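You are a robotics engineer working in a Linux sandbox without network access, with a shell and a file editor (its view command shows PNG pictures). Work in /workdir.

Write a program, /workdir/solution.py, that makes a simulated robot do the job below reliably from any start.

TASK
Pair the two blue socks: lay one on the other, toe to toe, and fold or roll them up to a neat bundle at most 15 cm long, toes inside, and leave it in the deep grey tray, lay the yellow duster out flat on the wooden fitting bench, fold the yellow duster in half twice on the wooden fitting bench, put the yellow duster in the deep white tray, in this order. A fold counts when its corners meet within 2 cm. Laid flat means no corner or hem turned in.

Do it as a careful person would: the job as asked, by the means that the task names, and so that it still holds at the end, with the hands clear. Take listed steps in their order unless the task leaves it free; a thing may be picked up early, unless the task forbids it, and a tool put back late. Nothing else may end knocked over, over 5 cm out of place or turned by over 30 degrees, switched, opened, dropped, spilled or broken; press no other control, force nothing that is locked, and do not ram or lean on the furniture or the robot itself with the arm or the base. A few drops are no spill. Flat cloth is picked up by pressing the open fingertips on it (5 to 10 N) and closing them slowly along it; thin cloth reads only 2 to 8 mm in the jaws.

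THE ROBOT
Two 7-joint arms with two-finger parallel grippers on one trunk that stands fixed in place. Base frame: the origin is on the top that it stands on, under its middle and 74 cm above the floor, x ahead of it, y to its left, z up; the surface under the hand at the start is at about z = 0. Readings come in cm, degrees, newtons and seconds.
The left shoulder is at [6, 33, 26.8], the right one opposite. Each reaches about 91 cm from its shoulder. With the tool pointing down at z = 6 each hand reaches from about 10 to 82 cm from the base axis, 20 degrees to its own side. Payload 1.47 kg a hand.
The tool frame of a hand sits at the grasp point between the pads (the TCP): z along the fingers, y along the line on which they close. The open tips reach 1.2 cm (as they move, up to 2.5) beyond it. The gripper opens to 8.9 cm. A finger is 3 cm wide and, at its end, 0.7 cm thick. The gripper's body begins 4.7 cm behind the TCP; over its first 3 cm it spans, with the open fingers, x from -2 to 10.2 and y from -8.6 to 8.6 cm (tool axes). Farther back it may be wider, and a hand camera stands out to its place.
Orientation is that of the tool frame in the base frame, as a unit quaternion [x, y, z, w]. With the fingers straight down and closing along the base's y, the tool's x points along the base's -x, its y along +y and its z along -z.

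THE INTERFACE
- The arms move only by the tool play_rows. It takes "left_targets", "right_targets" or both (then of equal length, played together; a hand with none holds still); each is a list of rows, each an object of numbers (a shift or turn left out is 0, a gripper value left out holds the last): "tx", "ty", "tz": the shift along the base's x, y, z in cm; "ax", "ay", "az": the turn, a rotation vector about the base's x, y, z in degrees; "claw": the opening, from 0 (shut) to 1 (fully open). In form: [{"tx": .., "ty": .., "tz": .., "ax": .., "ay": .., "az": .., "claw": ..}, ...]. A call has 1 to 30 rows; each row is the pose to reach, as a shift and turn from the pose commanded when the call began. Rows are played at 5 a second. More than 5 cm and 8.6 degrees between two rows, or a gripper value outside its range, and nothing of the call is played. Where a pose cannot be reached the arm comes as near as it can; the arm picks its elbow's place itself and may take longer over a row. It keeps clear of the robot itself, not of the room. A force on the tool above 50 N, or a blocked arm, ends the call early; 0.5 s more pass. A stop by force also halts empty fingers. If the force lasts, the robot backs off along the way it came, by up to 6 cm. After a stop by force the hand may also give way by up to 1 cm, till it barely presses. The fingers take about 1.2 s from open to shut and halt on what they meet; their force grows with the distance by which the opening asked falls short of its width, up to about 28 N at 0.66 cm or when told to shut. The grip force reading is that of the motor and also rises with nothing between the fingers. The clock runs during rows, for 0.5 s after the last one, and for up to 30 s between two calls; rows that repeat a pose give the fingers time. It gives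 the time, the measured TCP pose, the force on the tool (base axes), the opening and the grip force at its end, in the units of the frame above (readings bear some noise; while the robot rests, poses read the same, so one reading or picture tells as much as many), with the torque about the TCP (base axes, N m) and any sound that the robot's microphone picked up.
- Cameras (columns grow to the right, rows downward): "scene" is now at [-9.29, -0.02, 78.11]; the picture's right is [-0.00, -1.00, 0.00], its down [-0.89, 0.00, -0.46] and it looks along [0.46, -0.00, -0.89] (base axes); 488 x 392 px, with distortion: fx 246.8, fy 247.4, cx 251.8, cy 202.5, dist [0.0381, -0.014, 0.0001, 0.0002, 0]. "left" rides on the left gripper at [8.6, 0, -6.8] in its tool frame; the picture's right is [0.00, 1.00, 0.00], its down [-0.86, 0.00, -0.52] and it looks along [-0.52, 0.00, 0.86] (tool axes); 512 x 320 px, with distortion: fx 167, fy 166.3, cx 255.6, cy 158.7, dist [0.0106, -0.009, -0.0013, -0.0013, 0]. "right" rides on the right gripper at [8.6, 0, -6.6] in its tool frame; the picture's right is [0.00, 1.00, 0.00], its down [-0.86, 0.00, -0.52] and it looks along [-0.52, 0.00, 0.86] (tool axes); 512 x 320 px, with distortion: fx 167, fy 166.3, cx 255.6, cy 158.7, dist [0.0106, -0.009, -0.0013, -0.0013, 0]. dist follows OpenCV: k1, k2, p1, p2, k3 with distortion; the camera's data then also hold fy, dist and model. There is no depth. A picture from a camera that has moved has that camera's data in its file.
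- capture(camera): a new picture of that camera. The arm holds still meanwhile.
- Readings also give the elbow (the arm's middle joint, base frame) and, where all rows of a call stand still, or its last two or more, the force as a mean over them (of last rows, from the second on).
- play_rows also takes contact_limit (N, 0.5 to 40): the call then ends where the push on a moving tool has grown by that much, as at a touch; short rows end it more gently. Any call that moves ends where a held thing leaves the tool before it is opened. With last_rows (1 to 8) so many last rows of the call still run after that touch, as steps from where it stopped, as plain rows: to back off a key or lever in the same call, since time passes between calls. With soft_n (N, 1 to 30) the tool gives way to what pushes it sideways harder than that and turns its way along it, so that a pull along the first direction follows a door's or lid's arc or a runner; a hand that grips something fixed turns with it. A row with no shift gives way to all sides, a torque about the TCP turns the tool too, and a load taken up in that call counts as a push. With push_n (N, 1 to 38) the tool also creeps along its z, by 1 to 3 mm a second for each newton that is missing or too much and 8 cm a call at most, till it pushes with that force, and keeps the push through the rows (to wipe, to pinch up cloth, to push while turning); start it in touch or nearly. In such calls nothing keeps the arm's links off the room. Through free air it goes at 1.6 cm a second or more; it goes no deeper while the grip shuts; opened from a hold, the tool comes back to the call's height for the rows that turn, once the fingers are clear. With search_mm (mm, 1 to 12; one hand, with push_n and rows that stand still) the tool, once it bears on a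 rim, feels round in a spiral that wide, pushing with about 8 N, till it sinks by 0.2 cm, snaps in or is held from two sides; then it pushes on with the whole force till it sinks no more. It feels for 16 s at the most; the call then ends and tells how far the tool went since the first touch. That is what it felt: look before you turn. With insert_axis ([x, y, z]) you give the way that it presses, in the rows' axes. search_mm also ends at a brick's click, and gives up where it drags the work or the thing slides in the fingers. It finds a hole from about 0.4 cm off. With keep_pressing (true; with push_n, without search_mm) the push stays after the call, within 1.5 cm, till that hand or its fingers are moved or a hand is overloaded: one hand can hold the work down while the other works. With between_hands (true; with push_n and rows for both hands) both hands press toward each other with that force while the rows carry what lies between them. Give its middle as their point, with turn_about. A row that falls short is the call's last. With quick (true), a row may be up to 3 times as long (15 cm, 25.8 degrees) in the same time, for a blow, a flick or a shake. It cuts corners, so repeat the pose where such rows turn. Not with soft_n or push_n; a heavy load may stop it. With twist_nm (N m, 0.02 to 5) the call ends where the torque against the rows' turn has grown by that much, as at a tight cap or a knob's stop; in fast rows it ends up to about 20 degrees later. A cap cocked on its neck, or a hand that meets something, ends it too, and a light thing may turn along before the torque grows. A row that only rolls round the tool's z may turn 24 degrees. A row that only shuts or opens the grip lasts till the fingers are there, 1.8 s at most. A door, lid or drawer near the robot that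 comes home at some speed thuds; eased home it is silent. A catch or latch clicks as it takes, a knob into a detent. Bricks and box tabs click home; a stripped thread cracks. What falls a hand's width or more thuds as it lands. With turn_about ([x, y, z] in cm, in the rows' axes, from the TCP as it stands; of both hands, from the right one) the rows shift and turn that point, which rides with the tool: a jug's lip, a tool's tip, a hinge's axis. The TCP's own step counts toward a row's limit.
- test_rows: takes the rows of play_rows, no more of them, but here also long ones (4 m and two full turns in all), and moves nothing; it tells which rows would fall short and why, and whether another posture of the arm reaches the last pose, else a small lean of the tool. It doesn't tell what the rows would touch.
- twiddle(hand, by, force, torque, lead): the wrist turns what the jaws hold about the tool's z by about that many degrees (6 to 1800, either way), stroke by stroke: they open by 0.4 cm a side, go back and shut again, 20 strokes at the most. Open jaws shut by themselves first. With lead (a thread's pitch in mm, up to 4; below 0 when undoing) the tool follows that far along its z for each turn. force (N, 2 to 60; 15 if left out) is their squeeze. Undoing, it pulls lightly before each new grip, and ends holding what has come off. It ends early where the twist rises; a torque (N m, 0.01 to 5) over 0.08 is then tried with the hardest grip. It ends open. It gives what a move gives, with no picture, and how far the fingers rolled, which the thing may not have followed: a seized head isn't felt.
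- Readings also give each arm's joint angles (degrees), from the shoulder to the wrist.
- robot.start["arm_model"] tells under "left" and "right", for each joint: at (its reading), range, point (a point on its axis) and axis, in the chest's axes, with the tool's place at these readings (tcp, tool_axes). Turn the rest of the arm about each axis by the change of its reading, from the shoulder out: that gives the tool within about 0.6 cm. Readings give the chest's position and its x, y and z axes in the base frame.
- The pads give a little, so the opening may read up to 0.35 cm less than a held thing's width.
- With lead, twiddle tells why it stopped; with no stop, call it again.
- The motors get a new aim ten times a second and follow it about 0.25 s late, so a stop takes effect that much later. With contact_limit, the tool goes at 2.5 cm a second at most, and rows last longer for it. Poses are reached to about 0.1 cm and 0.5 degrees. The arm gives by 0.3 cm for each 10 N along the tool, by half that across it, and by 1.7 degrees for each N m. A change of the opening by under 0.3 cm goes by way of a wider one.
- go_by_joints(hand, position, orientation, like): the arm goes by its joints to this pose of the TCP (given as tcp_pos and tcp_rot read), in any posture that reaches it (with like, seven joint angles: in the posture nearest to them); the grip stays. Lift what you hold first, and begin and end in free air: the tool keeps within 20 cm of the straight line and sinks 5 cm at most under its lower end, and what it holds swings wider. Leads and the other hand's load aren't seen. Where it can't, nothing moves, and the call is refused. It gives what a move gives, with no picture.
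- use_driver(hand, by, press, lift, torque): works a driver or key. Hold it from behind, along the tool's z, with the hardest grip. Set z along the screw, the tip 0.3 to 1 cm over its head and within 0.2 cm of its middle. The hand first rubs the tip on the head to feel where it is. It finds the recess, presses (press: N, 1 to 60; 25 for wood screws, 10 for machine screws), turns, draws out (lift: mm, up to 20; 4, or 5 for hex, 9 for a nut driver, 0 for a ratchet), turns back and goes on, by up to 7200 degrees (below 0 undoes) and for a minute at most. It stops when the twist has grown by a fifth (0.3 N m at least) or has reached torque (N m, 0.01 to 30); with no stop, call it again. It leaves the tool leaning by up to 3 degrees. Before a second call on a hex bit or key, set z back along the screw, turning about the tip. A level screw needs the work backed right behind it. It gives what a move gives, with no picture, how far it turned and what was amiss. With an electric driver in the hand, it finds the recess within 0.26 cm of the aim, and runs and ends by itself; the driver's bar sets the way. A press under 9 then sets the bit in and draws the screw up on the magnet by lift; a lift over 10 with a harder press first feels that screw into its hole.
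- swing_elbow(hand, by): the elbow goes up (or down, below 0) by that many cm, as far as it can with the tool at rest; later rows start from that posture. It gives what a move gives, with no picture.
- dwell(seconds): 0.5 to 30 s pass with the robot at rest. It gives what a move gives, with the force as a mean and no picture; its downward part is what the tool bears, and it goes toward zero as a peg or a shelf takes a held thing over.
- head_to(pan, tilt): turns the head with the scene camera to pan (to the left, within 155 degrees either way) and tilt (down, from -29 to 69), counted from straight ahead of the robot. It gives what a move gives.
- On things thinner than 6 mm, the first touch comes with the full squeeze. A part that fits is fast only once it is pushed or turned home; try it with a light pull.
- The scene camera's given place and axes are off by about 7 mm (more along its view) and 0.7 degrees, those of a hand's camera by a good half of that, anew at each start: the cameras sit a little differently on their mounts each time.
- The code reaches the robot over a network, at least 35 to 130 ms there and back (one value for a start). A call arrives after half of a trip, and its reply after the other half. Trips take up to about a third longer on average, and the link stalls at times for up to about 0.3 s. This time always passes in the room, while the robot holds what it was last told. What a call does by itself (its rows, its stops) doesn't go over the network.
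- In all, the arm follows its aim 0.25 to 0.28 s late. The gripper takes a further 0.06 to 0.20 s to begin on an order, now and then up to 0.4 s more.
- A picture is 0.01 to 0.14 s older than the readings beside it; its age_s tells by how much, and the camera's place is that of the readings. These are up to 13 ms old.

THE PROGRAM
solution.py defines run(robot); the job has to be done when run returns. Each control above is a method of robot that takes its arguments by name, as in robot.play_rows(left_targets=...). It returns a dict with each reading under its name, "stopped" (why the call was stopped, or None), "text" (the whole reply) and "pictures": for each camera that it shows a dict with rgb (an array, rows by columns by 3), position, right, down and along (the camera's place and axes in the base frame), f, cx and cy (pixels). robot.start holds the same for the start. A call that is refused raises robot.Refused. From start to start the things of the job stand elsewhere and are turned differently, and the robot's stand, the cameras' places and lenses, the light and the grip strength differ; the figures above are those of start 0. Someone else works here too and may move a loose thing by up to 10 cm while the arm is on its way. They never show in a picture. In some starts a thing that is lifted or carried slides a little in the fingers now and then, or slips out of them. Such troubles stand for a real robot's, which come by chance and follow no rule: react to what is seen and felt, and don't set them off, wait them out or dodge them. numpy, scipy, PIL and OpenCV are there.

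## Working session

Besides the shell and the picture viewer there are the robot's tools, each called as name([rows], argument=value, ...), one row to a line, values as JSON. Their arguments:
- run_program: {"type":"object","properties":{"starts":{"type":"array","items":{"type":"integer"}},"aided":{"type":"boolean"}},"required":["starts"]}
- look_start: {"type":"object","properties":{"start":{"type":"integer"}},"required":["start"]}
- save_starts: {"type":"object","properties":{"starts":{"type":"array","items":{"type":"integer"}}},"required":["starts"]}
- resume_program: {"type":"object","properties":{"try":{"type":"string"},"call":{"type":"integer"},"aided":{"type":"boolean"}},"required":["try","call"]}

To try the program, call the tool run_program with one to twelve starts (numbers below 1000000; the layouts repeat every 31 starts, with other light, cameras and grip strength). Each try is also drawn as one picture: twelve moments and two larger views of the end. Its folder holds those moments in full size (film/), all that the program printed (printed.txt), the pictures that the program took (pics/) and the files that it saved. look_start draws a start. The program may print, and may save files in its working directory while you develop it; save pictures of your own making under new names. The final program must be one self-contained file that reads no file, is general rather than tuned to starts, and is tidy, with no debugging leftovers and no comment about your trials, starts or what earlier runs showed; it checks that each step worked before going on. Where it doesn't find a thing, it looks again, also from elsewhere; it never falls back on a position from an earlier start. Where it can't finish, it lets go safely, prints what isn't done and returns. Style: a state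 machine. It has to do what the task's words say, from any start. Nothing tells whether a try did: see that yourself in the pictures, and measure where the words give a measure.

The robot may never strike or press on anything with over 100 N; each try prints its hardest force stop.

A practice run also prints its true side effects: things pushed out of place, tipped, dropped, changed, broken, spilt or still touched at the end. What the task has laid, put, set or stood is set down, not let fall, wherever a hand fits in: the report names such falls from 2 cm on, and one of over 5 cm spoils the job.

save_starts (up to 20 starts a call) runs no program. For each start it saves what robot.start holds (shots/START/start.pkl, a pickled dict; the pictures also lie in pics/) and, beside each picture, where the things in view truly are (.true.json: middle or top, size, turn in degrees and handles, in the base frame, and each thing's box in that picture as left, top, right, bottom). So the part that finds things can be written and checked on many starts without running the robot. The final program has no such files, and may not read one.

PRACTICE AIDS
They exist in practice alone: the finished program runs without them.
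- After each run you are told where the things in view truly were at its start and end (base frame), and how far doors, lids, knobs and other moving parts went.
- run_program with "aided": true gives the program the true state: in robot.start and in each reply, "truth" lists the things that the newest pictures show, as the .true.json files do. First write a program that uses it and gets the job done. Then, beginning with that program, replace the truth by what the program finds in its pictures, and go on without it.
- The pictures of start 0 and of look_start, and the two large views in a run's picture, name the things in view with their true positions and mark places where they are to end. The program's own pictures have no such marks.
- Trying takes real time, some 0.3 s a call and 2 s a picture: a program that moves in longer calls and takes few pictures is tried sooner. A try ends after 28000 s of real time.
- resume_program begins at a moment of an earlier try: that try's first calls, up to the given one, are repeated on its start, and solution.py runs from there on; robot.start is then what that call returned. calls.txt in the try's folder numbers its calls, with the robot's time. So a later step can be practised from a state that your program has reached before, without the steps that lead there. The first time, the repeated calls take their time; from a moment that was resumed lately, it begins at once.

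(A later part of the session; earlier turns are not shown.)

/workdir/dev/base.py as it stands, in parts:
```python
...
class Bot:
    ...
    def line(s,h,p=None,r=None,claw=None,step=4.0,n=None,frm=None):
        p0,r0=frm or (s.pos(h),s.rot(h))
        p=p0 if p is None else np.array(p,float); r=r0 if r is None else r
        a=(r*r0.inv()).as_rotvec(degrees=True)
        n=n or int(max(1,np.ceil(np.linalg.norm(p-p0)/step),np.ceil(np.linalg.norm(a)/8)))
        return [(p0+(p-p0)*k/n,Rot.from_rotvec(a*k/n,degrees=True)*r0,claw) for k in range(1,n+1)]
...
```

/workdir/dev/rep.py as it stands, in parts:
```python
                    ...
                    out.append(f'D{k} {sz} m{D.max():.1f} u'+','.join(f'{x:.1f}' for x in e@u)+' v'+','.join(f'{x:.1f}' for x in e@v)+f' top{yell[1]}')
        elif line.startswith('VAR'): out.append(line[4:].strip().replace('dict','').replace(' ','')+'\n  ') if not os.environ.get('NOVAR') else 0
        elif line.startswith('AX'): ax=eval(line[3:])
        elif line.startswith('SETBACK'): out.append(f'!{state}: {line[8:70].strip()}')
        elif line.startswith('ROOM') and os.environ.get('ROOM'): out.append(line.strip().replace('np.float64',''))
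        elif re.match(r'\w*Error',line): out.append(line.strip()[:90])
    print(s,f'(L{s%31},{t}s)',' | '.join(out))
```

```bash
cd /workdir; cat src/d_plans.py
```

```text
# --------------------------------------------------------------------------------------------
# Plans for the duster
# --------------------------------------------------------------------------------------------

SIDE = 30.0                 # room to allow for the laid-out duster
RUN_UP = 5.0                # how far its hem is dragged when it is laid
HANG = 30.0                 # height at which it is held up
CORNER_JAWS = 4.0           # opening for a pinch at a corner
OVERHANG = 0.5              # how far outside a hem the outer finger starts
SIDE_IN = 1.2               # how far from the hem beside it a corner is pinched
LAND = 3.8                  # how far short of its place a folded-over hem is let go
RIM_ROOM = 0.5              # how far the gripper is to stay from a tray's walls


@dataclass
class Flap:
    """How layers of cloth are taken by their edge and let go again."""
    bite: float             # from the edge to the finger that presses on them
    top: float              # the most that they may stand over the bench
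    press: float            # how far they are pressed down
    thickness: float        # in the shut jaws
    short: float = 0.0      # how far short of the edge's place the jaws stop
    height: float = 2.0     # of the fingertips when they let go
    lean: float = 0.0       # of the fingers then, back toward the crease
    jaws: float = 4.0       # the opening that lets go
    wipe: float = 0.0
    aside: float = 0.0

    def grip(self, hand, edge, inward, side):
        return unwound(hand, Pose(edge + inward * (self.bite - OVERHANG) / 2, 0.0, heading(inward) + side))


HALVED = Flap(bite=5.0, top=1.5, press=0.35, thickness=1.1, short=5.2, height=2.4)
QUARTERED = Flap(bite=5.5, top=3.0, press=0.4, thickness=2.0, height=1.8)
TOES = Flap(bite=4.0, top=1.8, press=0.3, thickness=0.6, short=4.0, height=2.0, lean=30.0)
HEELS = Flap(bite=5.5, top=3.0, press=0.35, thickness=1.0, short=3.5, height=3.0, lean=20.0)
BUNDLE = Flap(bite=6.5, top=4.0, press=0.5, thickness=1.8, height=2.2)


def corner_grip(corner, toward, turn_side):
    """The pinch at a corner that closes across the hem which leads most nearly toward a heading."""
    hem = max((turned(corner.inward, a) for a in (-45, 45)), key=lambda leg: leg @ toward)
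    close = np.sqrt(2) * corner.inward - hem
    return Pose(corner.xy + close * (CORNER_JAWS / 2 - OVERHANG) + hem * SIDE_IN, 0.0, heading(hem * turn_side))


def path_score(room, hand, grip, path):
    """How well one arm can pinch and then follow a path: zero at best."""
    return 3 * min(room.margin(hand, grip, alone=True) - 1.0, 0.0) + room.ease_of({hand: grip}, {hand: path})


def upright_margin(room, hand, xy, axis):
    """The margin for pinching at points with the camera one way or the other along an axis."""
    return np.max([room.margin(hand, unwound(hand, Pose(xy, 0.0, heading(axis * side)))) for side in (-1, 1)], axis=0)


def carry_margin(room, hand, xy, z, axis):
    """The same for carrying, where the hand may lean at a small cost."""
    leans = [room.leaning(hand, unwound(hand, Pose(xy, z, heading(axis * side)))) for side in (-1, 1)]
    return np.max([np.minimum(margin, 1.0) - norm(lean) / 60 for lean, margin in leans], axis=0)


def pair_score(room, stages):
    """How well both arms can take the poses of a two-handed move. The first poses are pinches."""
    scores = []
    for number, poses in enumerate(stages):
        if number == 0:
            scores += [3 * np.minimum(room.margin(hand, pose), 1.0) - 3 for hand, pose in poses.items()]
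        else:
            leans = {hand: room.leaning(hand, pose) for hand, pose in poses.items()}
            scores += [3 * np.minimum(margin, 0.0) - norm(lean) / 30 for lean, margin in leans.values()]
            poses = {hand: replace(pose, lean=leans[hand][0]) for hand, pose in poses.items()}
        scores.append(np.minimum(Arm("left", poses["left"]).gap(Arm("right", poses["right"])) - 3.0, 0.0))
    return np.min(np.broadcast_arrays(*scores), axis=0)


class Sites:
    """Places where both hands can lay the duster out and fold it, with a score for each."""

    def __init__(self, room, keep=500):
        x, y, angle = (v.ravel() for v in np.meshgrid(np.arange(10.0, 75.0, 2.0), np.arange(-45.0, 60.0, 2.0), np.arange(0.0, 360.0, 7.5)))
        centre, ahead = np.stack([x, y], -1), unit(angle)
        across = left_of(ahead) * np.sign(ahead[:, :1])
        use = (across[:, 1] > 0.45) & (room.free(centre) > SIDE / 2)
        centre, ahead, across = centre[use], ahead[use], across[use]
        rim = [(a, b) for a in np.linspace(-SIDE / 2 - RUN_UP / 2, SIDE / 2, 7) for b in np.linspace(-SIDE / 2, SIDE / 2, 7)]
        clear = np.min([room.free(centre + ahead * a + across * b) for a, b in rim], axis=0)
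        use = clear > 1.0
        centre, ahead, across, clear = centre[use], ahead[use], across[use], clear[use]

        def both(margin, along, *z):
            return np.min([margin(room, hand, centre + ahead * along + across * SIGN[hand] * (SIDE / 2 - SIDE_IN), *z, across)
                           for hand in HANDS], axis=0)

        pinch = [both(upright_margin, end * (SIDE / 2 - 1.5)) for end in (1, -1)]
        reach = [both(carry_margin, end * (SIDE / 2 - 2.0), 1.0) for end in (1, -1)]
        lay = np.minimum(both(carry_margin, -SIDE / 2 - RUN_UP, HANG), reach[0])
        fold = np.maximum(np.minimum(pinch[0], reach[1]), np.minimum(pinch[1], reach[0]))
        score = (3 * lay + 3 * np.minimum(fold, 1.0) + np.clip(pinch, -3.0, 2.5).sum(axis=0) / 2
                 + 0.7 * np.minimum(clear, 6.0) + 2 * across[:, 1])
        best = np.concatenate([np.nonzero(way)[0][np.argsort(-score[way])[:keep // 2]] for way in (ahead[:, 0] > 0, ahead[:, 0] <= 0)])
        self.centre, self.ahead, self.across = centre[best], ahead[best], across[best]
        self.score = score[best] - score.max(initial=-np.inf)


@dataclass
class Spread:
    """How to take the duster by two corners and lay it out."""
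    grips: dict
    turns: dict
    centre: np.ndarray
    ahead: np.ndarray
    across: np.ndarray
    height: float = HANG    # at which it is carried there

    def held(self, along, z, gap):
        return {hand: Pose(self.centre + self.ahead * along + self.across * SIGN[hand] * gap / 2, z, self.turns[hand]) for hand in HANDS}

    def hanging(self, gap):
        return self.held(-SIDE / 2 - RUN_UP, HANG, gap)

    def carry(self, grips):
        """The paths from the pinches to where the duster hangs."""
        hem = grips["left"].xy - grips["right"].xy
        gap, swing = norm(hem) - 1.0, wrap(heading(self.across) - heading(hem))
        hang, paths = self.hanging(gap), {hand: [] for hand in HANDS}
        for share, z in ((0.0, 3.0), (0.4, min(self.height, HANG - 5.0)), (0.7, self.height), (1.0, self.height), (1.0, HANG)):
            poses = {hand: grips[hand].toward(hang[hand], share) for hand in HANDS}
            middle = (poses["left"].xy + poses["right"].xy) / 2
            for hand in HANDS:
                paths[hand].append(Pose(middle + unit(heading(hem) + share * swing) * SIGN[hand] * gap / 2, z, poses[hand].turn))
        return paths

    def lay(self, gap):
        """The paths that trail the hanging duster onto the bench."""
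        start, end = -SIDE / 2 - RUN_UP, SIDE / 2 - 1.5
        steps = ((start + 3.0, HANG - 4.5), (end - 17.0, 17.0), (end - 3.0, 3.5), (end, 0.9))
        return {hand: [self.held(along, z, gap)[hand] for along, z in steps] for hand in HANDS}

    def ease(self, room):
        carry, lay, taut = self.carry(self.grips), self.lay(SIDE - 3.0), self.hanging(SIDE - 1.0)
        return room.ease_of(self.grips, {hand: [*carry[hand], taut[hand], *lay[hand]] for hand in HANDS}) - (HANG - self.height) / 10


def spreads(room, sites, corners):
    """The most promising ways to lay the duster out by the corner for each hand, each as its rough
    score, the part of it that does not depend on the arms' reach, and the plan."""
    hem = direction(corners["left"].xy - corners["right"].xy)
    swing = wrap(heading(sites.across) - heading(hem))
    body = np.sign(cross(hem, corners["left"].inward + corners["right"].inward))
    flipped = body * cross(sites.across, sites.ahead) > 0
    for sides in ((-1, -1), (1, -1), (1, 1), (-1, 1)):
        grips = {hand: unwound(hand, corner_grip(corners[hand], -SIGN[hand] * hem, side)) for hand, side in zip(HANDS, sides)}
        pinch = pair_score(room, [grips])
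        if pinch < -4:
            continue
        turns = {hand: wrap(heading(sites.across), grips[hand].turn + swing, 180.0) for hand in HANDS}
        ways = Spread(grips, turns, sites.centre, sites.ahead, sites.across)
        hang = ways.hanging(norm(grips["left"].xy - grips["right"].xy) - 1.0)
        halfway = {hand: replace(grips[hand].toward(hang[hand], 0.4), z=CLEAR) for hand in HANDS}
        merit = (pinch + sites.score + 10 * corners["left"].quality() * corners["right"].quality()
                 - 4.0 * flipped - np.abs(swing) / 90 - norm(hang["left"].xy - grips["left"].xy) / 60)
        score = merit + 2 * pair_score(room, [grips, halfway, hang, ways.held(SIDE / 2 - 1.5, 1.0, SIDE - 2 * SIDE_IN)])
        for i in np.argsort(-score)[:4]:
            yield score[i], merit[i], Spread(grips, {hand: turns[hand][i] for hand in HANDS}, sites.centre[i], sites.ahead[i], sites.across[i])


def plan_spread(room, sites, corners):
    """The best way to lay the duster out by two corners that seem to share a hem; None if there is none."""
    ways = []
    for left, right in permutations([corner for corner in corners if corner.quality() > 0.2], 2):
        hem = left.xy - right.xy
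        skew = max(abs(wrap(heading(left.inward) - heading(-hem))), abs(wrap(heading(right.inward) - heading(hem))))
        same_side = cross(hem, left.inward) * cross(hem, right.inward) > 0
        if 19 < norm(hem) < 33 and direction(hem)[1] > 0.1 and same_side and skew < 100:
            ways += spreads(room, sites, {"left": left, "right": right})
    plans = []
    for _, merit, plan in sorted(ways, key=lambda way: -way[0])[:8]:
        for height in (HANG, 22.0, 15.0):
            ease = replace(plan, height=height).ease(room)
            if ease > -3.5 and merit > -9.0:
                plans.append((merit + 2 * ease, replace(plan, height=height)))
                break
    return best(plans)[1] if plans else None


def fold_path(grip, goal, end_height, end_lean=0.0):
    """The arc along which a pinched hem is carried over to a goal."""
    way = goal - grip.xy
    return [Pose(grip.xy + way * share, max(rise * norm(way), end_height + lift), grip.turn,
                 grip.lean * (1 - share) - direction(way) * end_lean * share)
            for share, rise, lift in ((0.03, 0.0, 1.5), (0.25, 0.28, 0.0), (0.5, 0.38, 0.0), (0.75, 0.28, 0.0), (0.95, 0.0, 2.0), (1.0, 0.0, 0.0))]


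def plan_first_fold(room, corners):
    """The best hem to carry over with both hands: its score, the pinches and where they go."""
    plans = []
    for i in range(4):
        for order in (1, -1):
            source = dict(zip(HANDS, (corners[i], corners[(i + 1) % 4])[::order]))
            target = dict(zip(HANDS, (corners[i - 1], corners[(i + 2) % 4])[::order]))
            hem = direction(source["left"].xy - source["right"].xy)
            over = direction(sum(target[hand].xy - source[hand].xy for hand in HANDS))
            goals = {hand: target[hand].xy - over * LAND - SIGN[hand] * hem * SIDE_IN for hand in HANDS}
            for sides in ((-1, -1), (1, -1), (1, 1), (-1, 1)) if hem[1] > 0.2 else ():
                grips = {hand: unwound(hand, corner_grip(source[hand], -SIGN[hand] * hem, side)) for hand, side in zip(HANDS, sides)}
                paths = {hand: fold_path(grips[hand], goals[hand], 1.0) for hand in HANDS}
                score = pair_score(room, [grips] + [{hand: paths[hand][k] for hand in HANDS} for k in (2, -1)])
                plans.append((score + 0.3 * hem[1], grips, goals))
    return best(plans)


def plan_flap(room, flap, edge, inward, place):
    """The best way to carry an edge over to a place: its score, the hand, the grip and the goal."""
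    plans, goal = [], place - direction(place - edge) * flap.short
    for hand, side in product(HANDS, (-90, 90)):
        grip = flap.grip(hand, edge, inward, side)
        rims = room.off_rims(replace(grip, lean=inward * 8.0), flap.bite + OVERHANG)
        score = path_score(room, hand, grip, fold_path(grip, goal, flap.height, flap.lean)) + 10 * min(rims - RIM_ROOM, 0.0)
        plans.append((score - abs(Arm(hand, grip).roll) / 300, hand, grip, goal))
    return best(plans)


def plan_drag(room, corner):
    """The best way to pull the duster along by a corner, so that it opens and comes to lie where
    both hands reach it: its score, the hand, the pinch and the pose at which the pull ends."""
    ends = Grid((40.0, 10.0), 48.0, 4.0).points.reshape(-1, 2)
    ends = ends[(room.free(ends) > 5.0) & (norm(ends - corner.xy) > 20.0)]
    length, way = norm(ends - corner.xy), direction(ends - corner.xy)
    tails = ends - 24.0 * way
    leftward = way[:, 1:] > 0
    reach = np.minimum(upright_margin(room, "left", np.where(leftward, ends, tails), way),
                       upright_margin(room, "right", np.where(leftward, tails, ends), way))
    lying = np.min([room.free(ends - way * back) - width for back, width in ((0, 6), (8, 10), (16, 14), (24, 14))], axis=0)
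    passing = np.min([room.off_obstacles(ends - way * length[:, None] * share) for share in np.linspace(0, 0.8, 9)], axis=0)
    score = (np.minimum(reach, 4.0) + 0.6 * np.minimum(lying, 0.0) + 0.3 * np.minimum(passing - 12.0, 0.0)
             - 1.5 * (way @ corner.inward) + 2 * np.abs(way[:, 1]) - np.abs(length - 38.0) / 12)
    plans = []
    for hand in HANDS:
        for leg, side in ((45, 1), (45, -1), (-45, 1), (-45, -1)):
            grip = unwound(hand, corner_grip(corner, turned(corner.inward, leg), side))
            end = Pose(ends, 1.0, grip.turn + wrap(heading(-way) - heading(corner.inward)))
            margins = [room.leaning(hand, replace(end, z=z), alone=True)[1] for z in (1.0, CLEAR)]
            total = score + 8 * (min(room.margin(hand, grip, alone=True), room.off_rims(grip, CORNER_JAWS), 0.5) + np.minimum(np.min(margins, axis=0), 0.5))
            plans.append((total.max() - abs(Arm(hand, grip).roll) / 300, hand, grip, end.at(total.argmax())))
    return best(plans)


# --------------------------------------------------------------------------------------------
# Plans for the socks and the trays
# --------------------------------------------------------------------------------------------

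TOE_GRIP = (3.9, 2.7)       # back from the toe and toward the sole: the sock hangs straight from there
TOE_JAWS = 3.0
TOE_SHRINK = 0.6            # by which the pinch leaves a toe shorter
LAY_BIAS = 0.0              # angle by which a sock is laid away from its heel's side
TOES_SHORT = 6.0            # how far short of the cuffs the toes are laid
TOES_ASIDE = 0.0
HEELS_ASIDE = 0.0


def hanging_path(grip, rise, place, lay):
    """Peels a sock off the bench along one heading, and lays it down along another with its held end at a place."""
    up = [(1, 4, 5), (9, 12, 15), (22, 25, 30), (32, 37, 45)]
    down = [(35, 37, 45), (35, 35.5, 45), (20, 21.5, 35), (7, 8.5, 25), (0, 1.2, 20)]
    return [Pose(start.xy + unit(way) * along, z, start.turn, unit(way) * lean)
            for start, way, steps in ((grip, rise, up), (place, lay, down)) for along, z, lean in steps]


@dataclass
class Stack:
    """How one hand lays the upper sock on the lower."""
    hand: str
    grip: Pose
    upper: Sock
    lower: Sock

    def path(self, grip):
        upper, lower = self.upper, self.lower
        place = Pose(lower.on_foot(*TOE_GRIP) + lower.foot * TOE_SHRINK, 0.0, grip.turn + wrap(heading(lower.chord) - heading(upper.chord)))
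        return hanging_path(grip, heading(upper.chord), place, heading(lower.chord) - lower.heel_side * LAY_BIAS)

    def cramped(self, room):
        """The socks whose toes lie too near a tray, each with the hand's lean there and the other sock."""
        ends = ((self.lower, 20.0, self.upper), (self.upper, 0.0, self.lower))
        return [(sock, lean, other) for sock, lean, other in ends if toe_room(room, sock, lean) < RIM_ROOM]


def plan_stack(room, socks):
    """The best way to lay one sock on the other."""
    plans = []
    for hand, side, (upper, lower) in product(HANDS, (-90, 90), (socks, socks[::-1])):
        plan = Stack(hand, unwound(hand, Pose(upper.on_foot(*TOE_GRIP), 0.0, heading(upper.chord) + side)), upper, lower)
        score = path_score(room, hand, plan.grip, plan.path(plan.grip)) + min(room.free(lower.shape.outline).min(), 6.0) / 2
        plans.append((score - abs(Arm(hand, plan.grip).roll) / 300, plan))
    return best(plans)[1]


def plan_lay_out(room, end, inward, sock):
    """The best way to take a sock by an end and lay it out where it lay before: the hand, the pinch and the path."""
    plans = []
    for hand, side in product(HANDS, (-90, 90)):
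        grip = unwound(hand, Pose(end + inward * 2.5, 0.0, heading(inward) + side))
        place = Pose(sock.on_foot(*TOE_GRIP), 0.0, grip.turn + wrap(heading(sock.chord) - heading(inward)))
        path = hanging_path(grip, heading(inward), place, heading(sock.chord))
        plans.append((path_score(room, hand, grip, path) + 10 * min(room.off_rims(grip, TOE_JAWS), 0.0), hand, grip, path))
    return best(plans)[1:]


def toe_room(room, sock, lean, shift=np.zeros(2)):
    """How far the gripper is from the trays when it holds a sock's toe on the bench."""
    return room.off_rims(Pose(sock.on_foot(*TOE_GRIP) + shift, 0.0, heading(sock.chord) + 90, sock.chord * lean), TOE_JAWS)


def plan_draw(room, sock, lean, other):
    """The best way to draw a sock along by its cuff till its toe has room: the hand, the pinch and the shift."""
    shifts = (np.arange(2.0, 12.0)[:, None, None] * unit(heading(sock.chord) + np.arange(-30.0, 31.0, 5.0))).reshape(-1, 2)
    outlines = sock.shape.outline[::5] + shifts[:, None]
    score = (5 * np.minimum(toe_room(room, sock, lean, shifts - 0.5 * direction(shifts)), RIM_ROOM + 0.2) - norm(shifts) / 5
             + np.minimum(room.free(outlines).min(axis=1), 0.5) - np.abs(cross(sock.chord, shifts)) / 3
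             + 2 * np.minimum(other.shape.distance(outlines).min(axis=1), 0.8))
    plans = []
    for hand in HANDS:
        xy = sock.cuff - sock.leg * 2.5
        grip = room.within_reach(hand, Pose(xy, 0.0, heading(xy - SHOULDER[hand][:2])))
        total = score + 3 * np.minimum(room.leaning(hand, grip.shifted(shifts, 1.0), alone=True)[1], 0.0) + path_score(room, hand, grip, [grip])
        plans.append((total.max(), hand, grip, shifts[total.argmax()]))
    return best(plans)[1:]


def lay_path(place, inward, hanging):
    """Lowers what hangs from the jaws and draws it back, so that it comes to lie along inward from a place."""
    return [replace(place, xy=place.xy + inward * ahead, z=place.z + up)
            for ahead, up in ((hanging - 1.0, max(hanging + 2.0, 8.0)), (hanging - 1.5, hanging - 1.5), (0.4 * hanging, 0.55 * hanging), (0.0, 0.0))]


def plan_place(room, hand, tray, flap, size, side, aside):
    """The best way to lay something that is held by an edge square in a tray: its score, the pose
    at which it is let go, and the way that it lies from there. size is its length and width."""
    slack = np.maximum((TRAY_SIDE - size) / 2 - 2.0, 0.0)
    along, across, angle, tilt = (v.ravel() for v in np.meshgrid(*(np.linspace(-1, 1, 5) * most for most in slack),
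                                                                 tray.angle + np.arange(4) * 90.0, np.arange(-20.0, 21.0, 5.0)))
    inward, turn = unit(angle), angle + side
    xy = tray.centre + inward * (along + flap.bite - (size[0] + flap.thickness) / 2)[:, None] + left_of(inward) * (across + aside)[:, None]
    poses = unwound(hand, Pose(xy, flap.height, turn, unit(turn) * tilt[:, None]))
    margin = np.min([room.margin(hand, pose, alone=True) for pose in lay_path(poses, inward, size[0] - flap.bite)], axis=0)
    rims = room.off_rims(poses.shifted(-inward * (flap.jaws - flap.thickness) / 2), flap.jaws)
    score = (3 * np.minimum(margin - 0.5, 0.0) + 5 * np.minimum(rims - RIM_ROOM, 0.0) - np.abs(tilt) / 10 - np.hypot(along, across) / 3
             - np.abs(Arm(hand, poses).roll) / 300)
    return score.max(), poses.at(score.argmax()), inward[score.argmax()]


def plan_stow(room, flap, edge, inward, size, tray, aside):
    """The best way to take something by an edge to a tray: its score, the hand, the grip and the camera's side."""
    plans = []
    for hand, side in product(HANDS, (-90, 90)):
        grip = flap.grip(hand, edge, inward, side)
        rims = room.off_rims(replace(grip, lean=inward * 12.0), flap.bite + OVERHANG)
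        score = (path_score(room, hand, grip, [grip.shifted(up=CLEAR)]) + 10 * min(rims - RIM_ROOM, 0.0)
                 + plan_place(room, hand, tray, flap, size, side, aside)[0])
        plans.append((score - abs(Arm(hand, grip).roll) / 300, hand, grip, side))
    return best(plans)


def plan_lift(room, xy, opening):
    """The best hand and pinch for lifting cloth straight up from a point."""
    plans = []
    for hand in HANDS:
        grips = unwound(hand, Pose(xy, 0.0, np.arange(0.0, 360.0, 15.0)))
        score = (3 * np.minimum(room.margin(hand, grips, alone=True), 1.0) + 10 * np.minimum(room.off_rims(grips, opening), RIM_ROOM)
                 - np.abs(Arm(hand, grips).roll) / 300)
        plans.append((score.max(), hand, grips.at(score.argmax())))
    return best(plans)[1:]


def plan_rest(room, hand, near, z):
    """The pose at a height over the clear place near a point on which a hand can best set cloth down."""
    xy = Grid(near, 60.0, 3.0).points.reshape(-1, 2)
    poses = Pose(xy, 1.0, heading(xy - SHOULDER[hand][:2]))
    margin = np.minimum(room.margin(hand, poses, alone=True), room.leaning(hand, replace(poses, z=z), alone=True)[1])
    return replace(poses.at(np.argmax(np.minimum(room.free(xy), 14.0) + 5 * np.minimum(margin, 0.5) - norm(xy - near) / 10)), z=z)
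```

```bash
cd /workdir; python - <<'E'
import re
s=open('dev/rep.py').read()
s=s.replace("""elif line.startswith('VAR'): out.append(line[4:].strip().replace('dict','').replace(' ','')+'\\n  ') if not os.environ.get('NOVAR') else 0""",
"""elif line.startswith('VAR'):
            v=eval(line[4:]); t_=[]
            for k,x in v.items():
                if only=='d' and k not in('HALVED','QUARTERED','REDO1','REDO2') or only=='s' and k in('HALVED','QUARTERED','REDO1','REDO2'): continue
                t_.append(k[:4]+':'+(','.join(f'{a[0]}{b}' for a,b in x.items() if a not in('wipe','height','jaws')) if isinstance(x,dict) else str(x)))
            if t_ and not os.environ.get('NOVAR'): out.append('\\n   '+' '.join(t_))
        elif line.startswith('FORCED') and only!='s': out.append('FORCED')""")
open('dev/rep.py','w').write(s)
E
ONLY=d python dev/rep.py 028 | cut -c1-1500
```

```text
0 (L0,824.5s) 
   HALV:a2,b5,l0,s5.6 QUAR:b4.5,a0 | D0 0.3 | D0 0.59 | D0 1.0 813:29.9x27.9 | D1 423:28.6x15.4 m0.4,0.5 | D2 229:15.7x15.3 m4.5 u-0.3,0.7,-3.5 v0.5,-0.3,-1.8 top4.5 | D3 219:16.1x15.6 m4.6 u0.2,0.4,-4.2 v0.8,0.1,0.0 top4.4 | !inspect_duster3: the trays cannot be found | D3 223:16.4x15.7 m4.6 u0.2,0.4,-4.2 v0.8,0.1,0.1 top4.4 | !inspect_duster3: the trays cannot be found | D3 221:16.2x15.7 m4.6 u0.2,0.4,-4.2 v0.8,0.1,0.0 top4.4 | D0 0.22 | D0 0.24 | D0 0.48 | D0 0.53 | !spread_duster: stopped in row 4 (right hand): the held thing left the tool; t | D0 0.53 | D0 0.33 | D0 0.63 | D0 1.0 818:29.7x28.0
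1 (L1,696.6s) 
   HALV:a2,b5,l45,s4.5 QUAR:b6.5,a0 | D0 0.3 | D0 0.55 | !spread_duster: stopped in row 7 (right hand): the held thing left the tool; t | D0 0.49 | D0 0.43 | D0 0.79 | D0 0.98 803:30.2x28.0 | D1 428:29.2x15.5 m0.9,1.5 | FORCED | D1 428:29.2x15.5 m0.9,1.5 | D0 0.48 | D0 1.0 819:29.7x28.2 | D1 432:28.9x15.5 m0.7,1.2 | D2 221:15.2x15.1 m2.4 u0.6,0.7,-1.6 v0.3,0.1,-0.8 top3.3 | D3 218:15.4x15.1 m2.5 u1.0,0.5,-1.5 v0.7,1.0,0.3 top3.6
2 (L2,816.7s) 
   HALV:a0,b5,l45,s4.5 QUAR:b5.5,a2 | D0 0.3 | D0 0.57 | D0 0.89 | D0 1.0 816:29.8x28.0 | D1 424:29.1x15.5 m0.8,0.9 | FORCED | D1 424:29.0x15.5 m0.8,0.9 | D0 0.5 | D0 1.0 806:30.0x28.0 | D1 417:28.3x15.4 m0.4,1.1 | D2 218:15.4x14.8 m1.7 u0.0,0.6,-0.9 v0.2,0.1,-0.8 top3.3 | D3 230:16.5x15.3 m4.5 u4.4,3.7,1.9 v0.9,1.4,1.1 top3.4 | !inspect_duster3: the right arm would touch a wall | D3 231:16.6x15.3 m4.5 u4.4,3.7,1.9 v0.9,1.4,1.1 top3.4 | !inspect_duster3: stopped (right hand): the arm was blocked (upper arm on someth | D3 231:16.6x15.4 m4.5 u4.4,3.7,1.9 v0.9,1.4,1.1 top3.4 | !inspect_duster3: stopped (right hand): the arm was blocked (upper arm on someth | D3 231:16.6x15.3 m4.5 u4.4,3.7,1.9 v0.9,1.4,1.1 top3.4 | !inspect_duster3: stopped (right hand): the arm was blocked (upper arm on someth | D3 231:16.6x15.3 m4.5 u4.4,3.7,1.9 v0.9,1.4,1.1 top3.4 | !inspect_duster3: the right hand fell short | !inspect_duster3: the right arm would touch the other | !inspect_duster3: the right arm would touch the other | !inspect_duster3: the right arm would touch the other | !inspect_duster3: the right arm would touch the other | !inspect_duster3: the right arm would touch the other | !inspect_duster3: the right arm would touch the other | !inspect_duster3: the right arm would touch the other | !inspect_duster3: the right arm would touch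 the other | !inspect_duster3: the right arm would touch the other | !inspect_duster3: the right arm would touch the other | !inspect_duster3: the right arm w
3 (L3,739.5s) 
   HALV:a0,b6,l0,s6.3 QUAR:b6.5,a0 | D0 0.3 | D0 0.62 | !spread_duster: stopped in row 17 (right hand): the arm was blocked; the comma | D0 0.39 | D0 0.52 | D0 0.55 | D0 0.84 | !spread_duster: stopped in row 12 (right hand): the arm was blocked (forearm o | D0 0.45 | D0 0.5 | D0 0.57 | D0 1.0 811:29.8x27.9 | D1 423:28.6x15.4 m0.6,0.7 | D2 230:15.6x15.3 m1.6 u-0.1,1.0,-0.6 v0.6,0.6,0.6 top3.4 | D3 220:15.4x14.7 m2.5 u-0.0,-0.4,-1.9 v0.6,1.3,1.6 top3.7 | !inspect_duster3: the right arm would touch a wall | D3 220:15.4x14.7 m2.5 u-0.0,-0.4,-1.9 v0.6,1.3,1.6 top3.7 | !inspect_duster3: the right arm would touch a wall | D3 220:15.4x14.7 m2.5 u-0.0,-0.4,-1.9 v0.6,1.3,1.6 top3.7 | !inspect_duster3: the right arm would touch a wall | D3 220:15.4x14.7 m2.5 u-0.0,-0.4,-1.9 v0.6,1.3,1.6 top3.7 | !inspect_duster3: the right arm would touch a wall | D3 220:15.4x14.7 m2.5 u-0.0,-0.4,-1.9 v0.6,1.3,1.6 top3.7
5 (L5,736.1s) 
   HALV:a0,b4.2,l0,s5 QUAR:b5.5,a0 | !survey: stopped in row 3 (right hand): the arm was blocked (forearm on | !survey: stopped in row 2 (right hand): the arm was blocked (forearm on | !survey: stopped in row 3 (right hand): the arm was blocked (forearm on | !survey: stopped in row 2 (right hand): the arm was blocked (forearm on | !survey: stopped in row 3 (right hand): the arm was blocked (forearm on | D0 0.3 | !drag_duster: stopped (right hand): the arm was blocked; the commanded pose | D0 0.3 | D0 0.52 | D0 0.81 | D0 0.5 | D0 0.29 | D0 0.22 | D0 0.28 | !inspect_duster0: stopped (right hand): the arm was blocked; the commanded pose | D0 0.42 | !inspect_duster0: stopped (right hand): the arm was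 blocked; the commanded pose | D0 0.44 | D0 0.74 | D0 0.99 803:29.9x27.5 | !fold_in_half: stopped (right hand): the arm was blocked (forearm on somethin | D1 801:29.9x27.4 m26.2,26.9 | !fold_in_half: stopped (right hand): the arm was blocked (forearm on somethin | D1 802:30.0x27.5 m26.2,26.9 | !fold_in_half: stopped (right hand): the arm was blocked (forearm on somethin | !inspect_duster1: stopped (right hand): the arm was blocked; the commanded pose | D1 802:30.0x27.5 m26.2,26.9 | !fold_in_half: stopped (right hand): the arm was blocked (forearm on somethin | D1 801:29.9x27.4 m26.2,26.9 | !fold_in_half: stopped (right hand): the arm was blocked (forearm on somethin | D1 801:29.9x27.4 m26.2,26.9 | !fold_in_half: stopped (right hand): the arm was blocked (forearm on somethin | D1 801:2
8 (L8,1710.6s) 
   HALV:a0,b4.2,l0,s5 QUAR:b6.5,a2 | !stack_socks: stopped in row 1 (left hand): the arm was blocked; the command | D0 0.3 | D0 0.58 | D0 1.0 814:30.2x27.8 | D1 429:29.0x15.5 m0.1,1.0 | D2 219:15.2x14.8 m3.3 u-0.5,-0.4,-3.2 v1.1,1.0,-0.6 top4.3 | D3 207:15.7x15.2 m2.4 u-0.1,0.7,-1.7 v1.3,-0.0,-0.1 top4.8 | D0 0.25 | D0 0.37 | D0 0.64 | D0 1.0 813:29.9x28.0 | 
   HALV:a0,b5,l25,s5.2 QUAR:b5.5,a0 | D1 440:31.3x14.8 m0.5,2.2 | D2 234:16.7x14.7 m2.5 u0.6,0.9,-1.5 v-2.1,-0.3,-0.6 top4.3 | D3 217:15.9x14.2 m3.1 u0.4,0.4,-2.1 v-1.7,0.1,0.1 top4.7 | !inspect_duster3: the trays cannot be found | D3 217:15.9x14.1 m3.1 u0.4,0.4,-2.1 v-1.7,0.1,0.1 top4.7 | !inspect_duster3: the trays cannot be found | D3 217:15.9x14.2 m3.1 u0.4,0.4,-2.1 v-1.7,0.1,0.1 top4.7 | !inspect_duster3: the trays cannot be found | D3 218:15.9x14.1 m3.1 u0.4,0.4,-2.1 v-1.7,0.1,0.1 top4.7 | !inspect_duster3: stopped (right hand): the arm was blocked (arm near the robot' | D3 217:15.9x14.2 m3.1 u0.4,0.4,-2.1 v-1.7,0.1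,0.1 top4.7 | !inspect_duster3: the trays cannot be found | D3 217:15.9x14.2 m3.1 u0.4,0.4,-2.1 v-1.7,0.1,0.1 top4.7 | !inspect_duster3: the trays cannot be found | D3 218:16.0x14.2 m3.1 u0.4,0.4,-2.1 v-1.7,0.1,0.1 top4.7 | !inspect_duster3: the trays cannot be found | D3 217:15.9x14.2 m3.1 u0.4,0.4,-2.1 v-1.7,0.1,0.1 top4.7 | !inspect_duster3: the trays cannot be found | D3 217:15.9x14.1 m3.1 u0.4,0.4,-2.1 v-1.7,0.1,0.1 top4.7 | !inspect_duster3: the trays cannot be found | D3 217:15.9x14.1 m3.1 u0.4,0.4,-2.1 v-1.7,0.1,0.1 top4.7 | !inspect_duster3: the trays cannot be found | D3 217:15.9x14.1 m3.1 u0.4,0.4,-2.1 v-1.7,0.1,0.1 top4.7 | !inspect_duster3: the trays cannot be found | D3 217:15.9x14.2 m3.1 u0.4,0.4,-2.1 v-1.7,0.1,0.1 top4.7 | !inspect_duster3: the trays cannot be found | D3 217:15.9x14.2 m3.1 u0.4,0.4,-2.1 v-1.7,0.1,0.1 top4.7 | !inspect_duster3:
10 (L10,803.8s) 
   HALV:a0,b5,l25,s5.2 QUAR:b6.5,a2 | D0 0.31 | D0 0.61 | D0 1.0 821:30.0x28.0 | D1 428:28.9x15.4 m1.0,1.4 | D2 227:15.4x15.4 m3.5 u-0.9,-0.3,-3.5 v1.3,0.6,0.1 top3.8 | D3 225:17.9x14.4 m6.8 u3.9,4.3,0.0 v4.2,5.3,6.4 top4.9 | D0 0.26 | !drag_duster: the left hand holds nothing | D0 0.27 | !drag_duster: the left hand holds nothing | D0 0.28 | !drag_duster: the left hand holds nothing | D0 0.27 | !drag_duster: the left hand holds nothing | D0 0.27 | !drag_duster: the left hand holds nothing | D0 0.28 | D0 0.39 | D0 0.35 | D0 0.4 | D0 0.37 | D0 0.94 769:29.7x28.0 | D0 0.99 802:29.8x27.9
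11 (L11,2128.1s) 
   HALV:a0,b5,l0,s5.6 QUAR:b5.5,a2 | !inspect_socks3: no clear view of the grey tray | !inspect_socks3: no clear view of the grey tray | !inspect_socks3: no clear view of the grey tray | !inspect_socks3: no clear view of the grey tray | !inspect_socks3: no clear view of the grey tray | !inspect_socks3: no clear view of the grey tray | !inspect_socks3: no clear view of the grey tray | !inspect_socks3: no clear view of the grey tray | !inspect_socks3: no clear view of the grey tray | !inspect_socks3: no clear view of the grey tray | !inspect_socks3: no clear view of the grey tray | !inspect_socks3: no clear view of the grey tray | !inspect_socks3: no clear view of the grey tray | !inspect_socks3: no clear view of the grey tray | !inspect_socks3: no clear view of the grey tray | !inspect_socks3: no clear view of the grey tray
13 (L13,723.8s) 
   HALV:a0,b6,l45,s5.2 QUAR:b5.5,a0 | D0 0.3 | D0 0.55 | D0 0.88 | D0 0.99 821:29.9x28.0 | D1 431:28.7x15.4 m0.4,0.5 | D2 223:15.6x15.3 m1.7 u-0.3,0.9,-0.8 v0.3,-0.4,-0.8 top3.3 | D3 242:18.4x18.2 m14.2 u11.0,9.7,8.2 v-9.1,-4.2,-3.5 top4.5 | !inspect_duster3: the right arm would touch a wall | D3 241:18.3x18.2 m14.2 u11.0,9.7,8.2 v-9.1,-4.2,-3.5 top4.5 | !inspect_duster3: the right arm would touch a wall | D3 242:18.3x18.2 m14.2 u11.0,9.7,8.2 v-9.1,-4.2,-3.5 top4.5 | !inspect_duster3: the right arm would touch a wall | D3 242:18.3x18.2 m14.2 u11.0,9.7,8.2 v-9.1,-4.2,-3.5 top4.5 | !inspect_duster3: the right arm would touch a wall | D3 242:18.3x18.2 m14.2 u10.9,9.7,8.2 v-9.1,-4.2,-3.5 top4.5 | !inspect_duster3: the right arm would touch a wall | D3 242:18.3x18.2 m14.2 u10.9,9.7,8.2 v-9.1,-4.2,-3.5 top4.5 | !inspect_duster3: the right hand fell short | !inspect_duster3: the right arm would touch the other | !inspect_duster3: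 the right arm would touch the other | !inspect_duster3: the right arm would touch the other | !inspect_duster3: the right arm would touch the other | !inspect_duster3: the right arm would touch the other | !inspect_duster3: the right arm would touch the other | !inspect_duster3: the right arm would touch the other | !inspect_duster3: the right arm would touch the other | !inspect_duster3: the right arm would touch the other | !inspect_duster3: the right arm would touch the other
15 (L15,977.1s) 
   HALV:a0,b6,l0,s6.3 QUAR:b5.5,a0 | !stack_socks: stopped in row 1 (left hand): the arm was blocked (hand on som | D0 0.3 | D0 0.59 | D0 1.0 825:30.2x28.0 | D1 444:29.4x15.6 m1.2,1.4 | FORCED | D1 445:29.5x15.6 m1.2,1.4 | D0 0.51 | D0 1.0 822:30.1x28.3 | D1 428:28.6x16.3 m1.2,4.0 | D2 238:16.3x16.1 m4.1 u-2.8,-1.1,-3.5 v2.2,-1.5,1.3 top4.2 | D3 228:16.1x15.7 m3.9 u-2.7,-1.4,-3.6 v2.2,-0.9,1.6 top4.8 | D0 0.26 | D0 0.48 | D0 0.56 | D0 0.62 | D0 0.62 | D0 0.6 | D0 0.61 | D0 0.61 | D0 0.61 | D0 0.61
20 (L20,705.5s) 
   HALV:a0,b5,l25,s5.2 QUAR:b4.5,a0 | D0 0.3 | D0 0.6 | D0 1.0 809:30.0x27.9 | D1 423:28.9x15.4 m0.1,1.1 | D2 222:15.6x14.6 m1.7 u0.1,-0.4,-1.6 v0.3,0.7,-0.1 top4.0 | !stow_duster: the right hand fell short | D3 217:16.2x15.1 m2.5 u-1.5,-0.4,0.5 v-1.4,-0.3,0.0 top3.7 | D0 0.25 | D0 0.26 | D0 0.57 | D0 0.87 | D0 1.0 811:29.7x27.8 | 
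   HALV:a2,b5,l0,s5.6 QUAR:b6.5,a2 | D1 419:31.2x14.3 m0.6,1.0 | D2 225:16.5x14.4 m3.7 u-0.4,0.9,-2.8 v1.1,0.0,0.4 top4.9 | D3 215:15.9x14.9 m2.8 u-0.2,0.5,-2.1 v1.1,-0.2,0.9 top4.6
24 (L24,1001.6s) 
   HALV:a0,b5,l0,s5.6 QUAR:b4.5,a0 | D0 0.3 | !drag_duster: the right hand holds nothing | D0 0.33 | D0 0.88 | D0 1.0 819:29.9x28.1 | D1 426:31.2x14.4 m0.6,0.7 | FORCED | D1 432:31.5x14.5 m0.6,0.7 | D0 0.48 | !spread_duster: stopped in row 22 (right hand): the arm was blocked; the comma | D0 0.36 | !spread_duster: stopped in row 10 (right hand): the arm was blocked (forearm o | D0 0.33 | !spread_duster: stopped in row 10 (right hand): the arm was blocked (forearm o | D0 0.17 | D0 0.18 | D0 0.18 | D0 0.19 | D0 0.21 | D0 0.44 | D0 0.56 | D0 0.8 | D0 0.93 748:29.8x27.3 | D0 1.0 820:29.8x28.1 | D1 416:30.8x14.1 m0.7,0.8 | D2 225:16.1x14.6 m1.7 u-0.5,1.0,-0.1 v0.4,-0.5,0.0 top3.7 | D3 223:15.8x15.0 m4.6 u-3.4,-0.1,-1.6 v3.1,1.9,3.2 top3.6 | !inspect_duster3: the right arm would touch a wall | D3 222:15.7x15.0 m4.6 u-3.5,-0.1,-1.6 v3.1,1.9,3.2 top3.6
```

```bash
cd /workdir; cat dev/v_q.py; cat dev/lg.sh dev/v_raw.py; ls runs/028_start0/views | tr '\n' ' '
```

```text
exec(open('/workdir/dev/t1.py').read())
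import os
exec(open('/workdir/dev/v_socks.py').read().split("if __name__")[0].split('\n',1)[1])
# v_q.py starts: each fold 2 as a row: before, the close-ups, after
ims=[]; run=os.environ.get('R','*'); pat=os.environ.get('P','fold_in_quarter'); n=int(os.environ.get('N',3))
def over(f):
    v=pv(f); sh=cloth_in(v,is_yellow,v.position[:2]); half=17 if sh[0].area>330 else 12
    im,px=top(v,sh[0].box.centre,half,z=0.8,cell=half/100)
    for c in truth_after(f,'yell'):
        for j,p in enumerate(c): cv2.circle(im,px(p),2,[(255,0,0),(0,255,0),(0,0,255),(0,0,0)][j],-1)
    text(im,f'{s} {os.path.basename(f)[:3]}'); return im[:200,:200]
for a in sys.argv[1:]:
    s=a.split(':')[0]; fs=views(s,'*',run); idx=[i for i,f in enumerate(fs) if pat in f and pat not in fs[i-1]]
    for k,i in enumerate(idx):
        if ':' in a and k!=int(a.split(':')[1]): continue
        j=i
        while j<len(fs) and pat in fs[j]: j+=1
        row=[over(fs[i-1])]+[np.clip(pv(f).rgb[70:270,141:371],0,255).astype(np.uint8) for f in fs[i+1:j][:n]]
        row+=[np.zeros((200,230,3),np.uint8)]*(n+1-len(row))+[over(fs[j]) if j<len(fs) else np.zeros((200,200,3),np.uint8)]; ims.append(np.hstack(row))
tile(ims,1 if len(ims)<5 else 2)
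#!/bin/bash
# lg.sh START [run]: compact log of the newest run of that start
d=$(ls -d /workdir/runs/${2:-*}_start$1 | tail -1)
sed -E 's/stopped in row//; s/; the c[a-z ]*  r/ r/; s/np.float64//g; s/array//g; s/([0-9]\.[0-9][0-9])[0-9]+/\1/g; s/play_rows/P/; s/the force on the tool changed by as much as was asked[^[]* ([lr]) \[/touch \1 [/' $d/log.txt | cut -c1-${W:-220}
exec(open('/workdir/dev/t1.py').read())
import os
# v_raw.py cols start:pattern ...: raw pictures
cols=int(sys.argv[1]); ims=[]; sc=float(os.environ.get('S',0.75))
for a in sys.argv[2:]:
    s,p=a.split(':')
    for f in views(s,p if '*' in p else p+'*',os.environ.get('R','*')):
        v=pv(f); im=cv2.resize(np.clip(v.rgb*float(os.environ.get('G',1)),0,255).astype(np.uint8),None,fx=sc,fy=sc,interpolation=cv2.INTER_AREA); text(im,f'{s} {os.path.basename(f)[:-4]}'); ims.append(im)
tile(ims,cols)
002_scene_survey.pkl 004_scene_survey.pkl 006_scene_survey.pkl 013_left_survey.pkl 015_left_survey.pkl 017_left_inspect_socks0.pkl 019_left_inspect_socks0.pkl 022_left_draw_sock.pkl 031_left_inspect_socks0.pkl 034_left_stack_socks.pkl 045_left_inspect_socks1.pkl 048_left_fold_toes.pkl 057_left_inspect_socks2.pkl 060_left_fold_heels.pkl 069_left_inspect_socks3.pkl 071_left_tray.pkl 075_left_stow_socks.pkl 082_left_stow_socks.pkl 088_left_inspect_socks4.pkl 089_left_tray.pkl 092_left_inspect_duster0.pkl 095_left_drag_duster.pkl 104_left_inspect_duster0.pkl 108_left_spread_duster.pkl 109_right_spread_duster.pkl 124_right_inspect_duster0.pkl 129_left_fold_in_half.pkl 130_right_fold_in_half.pkl 141_left_inspect_duster1.pkl 146_right_fold_in_quarter.pkl 150_right_fold_in_quarter.pkl 152_right_fold_in_quarter.pkl 154_right_fold_in_quarter.pkl 158_right_inspect_duster2.pkl 160_right_tray.pkl 163_right_stow_duster.pkl 167_right_stow_duster.pkl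 170_right_stow_duster.pkl 172_right_stow_duster.pkl 174_right_stow_duster.pkl 178_right_inspect_duster3.pkl 179_right_tray.pkl 181_right_tray.pkl 184_left_tray.pkl 187_right_tray.pkl 189_right_tray.pkl 192_right_tray.pkl 196_left_tray.pkl 199_left_tray.pkl 202_left_tray.pkl 205_left_tray.pkl 207_left_tray.pkl 209_left_inspect_duster3.pkl 211_left_tray.pkl 213_left_tray.pkl 216_right_tray.pkl 219_left_tray.pkl 223_right_tray.pkl 227_left_tray.pkl 230_right_tray.pkl 233_left_tray.pkl 235_left_tray.pkl 241_right_tray.pkl 243_right_tray.pkl 249_left_inspect_duster3.pkl 251_left_tray.pkl 265_left_inspect_duster0.pkl 270_right_drag_duster.pkl 279_right_inspect_duster0.pkl 283_left_spread_duster.pkl 284_right_spread_duster.pkl 299_right_inspect_duster0.pkl 304_left_spread_duster.pkl 305_right_spread_duster.pkl 320_left_inspect_duster0.pkl 324_left_spread_duster.pkl 325_right_spread_duster.pkl 338_right_inspect_duster0.pkl 340_right_inspect_duster0.pkl 343_right_drag_duster.pkl 353_right_inspect_duster0.pkl 358_left_spread_duster.pkl 359_right_spread_duster.pkl 373_left_inspect_duster0.pkl 377_left_spread_duster.pkl 378_right_spread_duster.pkl 392_left_inspect_duster0.pkl 
```

```bash
cd /workdir; R=028 python dev/v_q.py 0 1 2 3 8 10 13 20 24
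```

```text
(no output)
```

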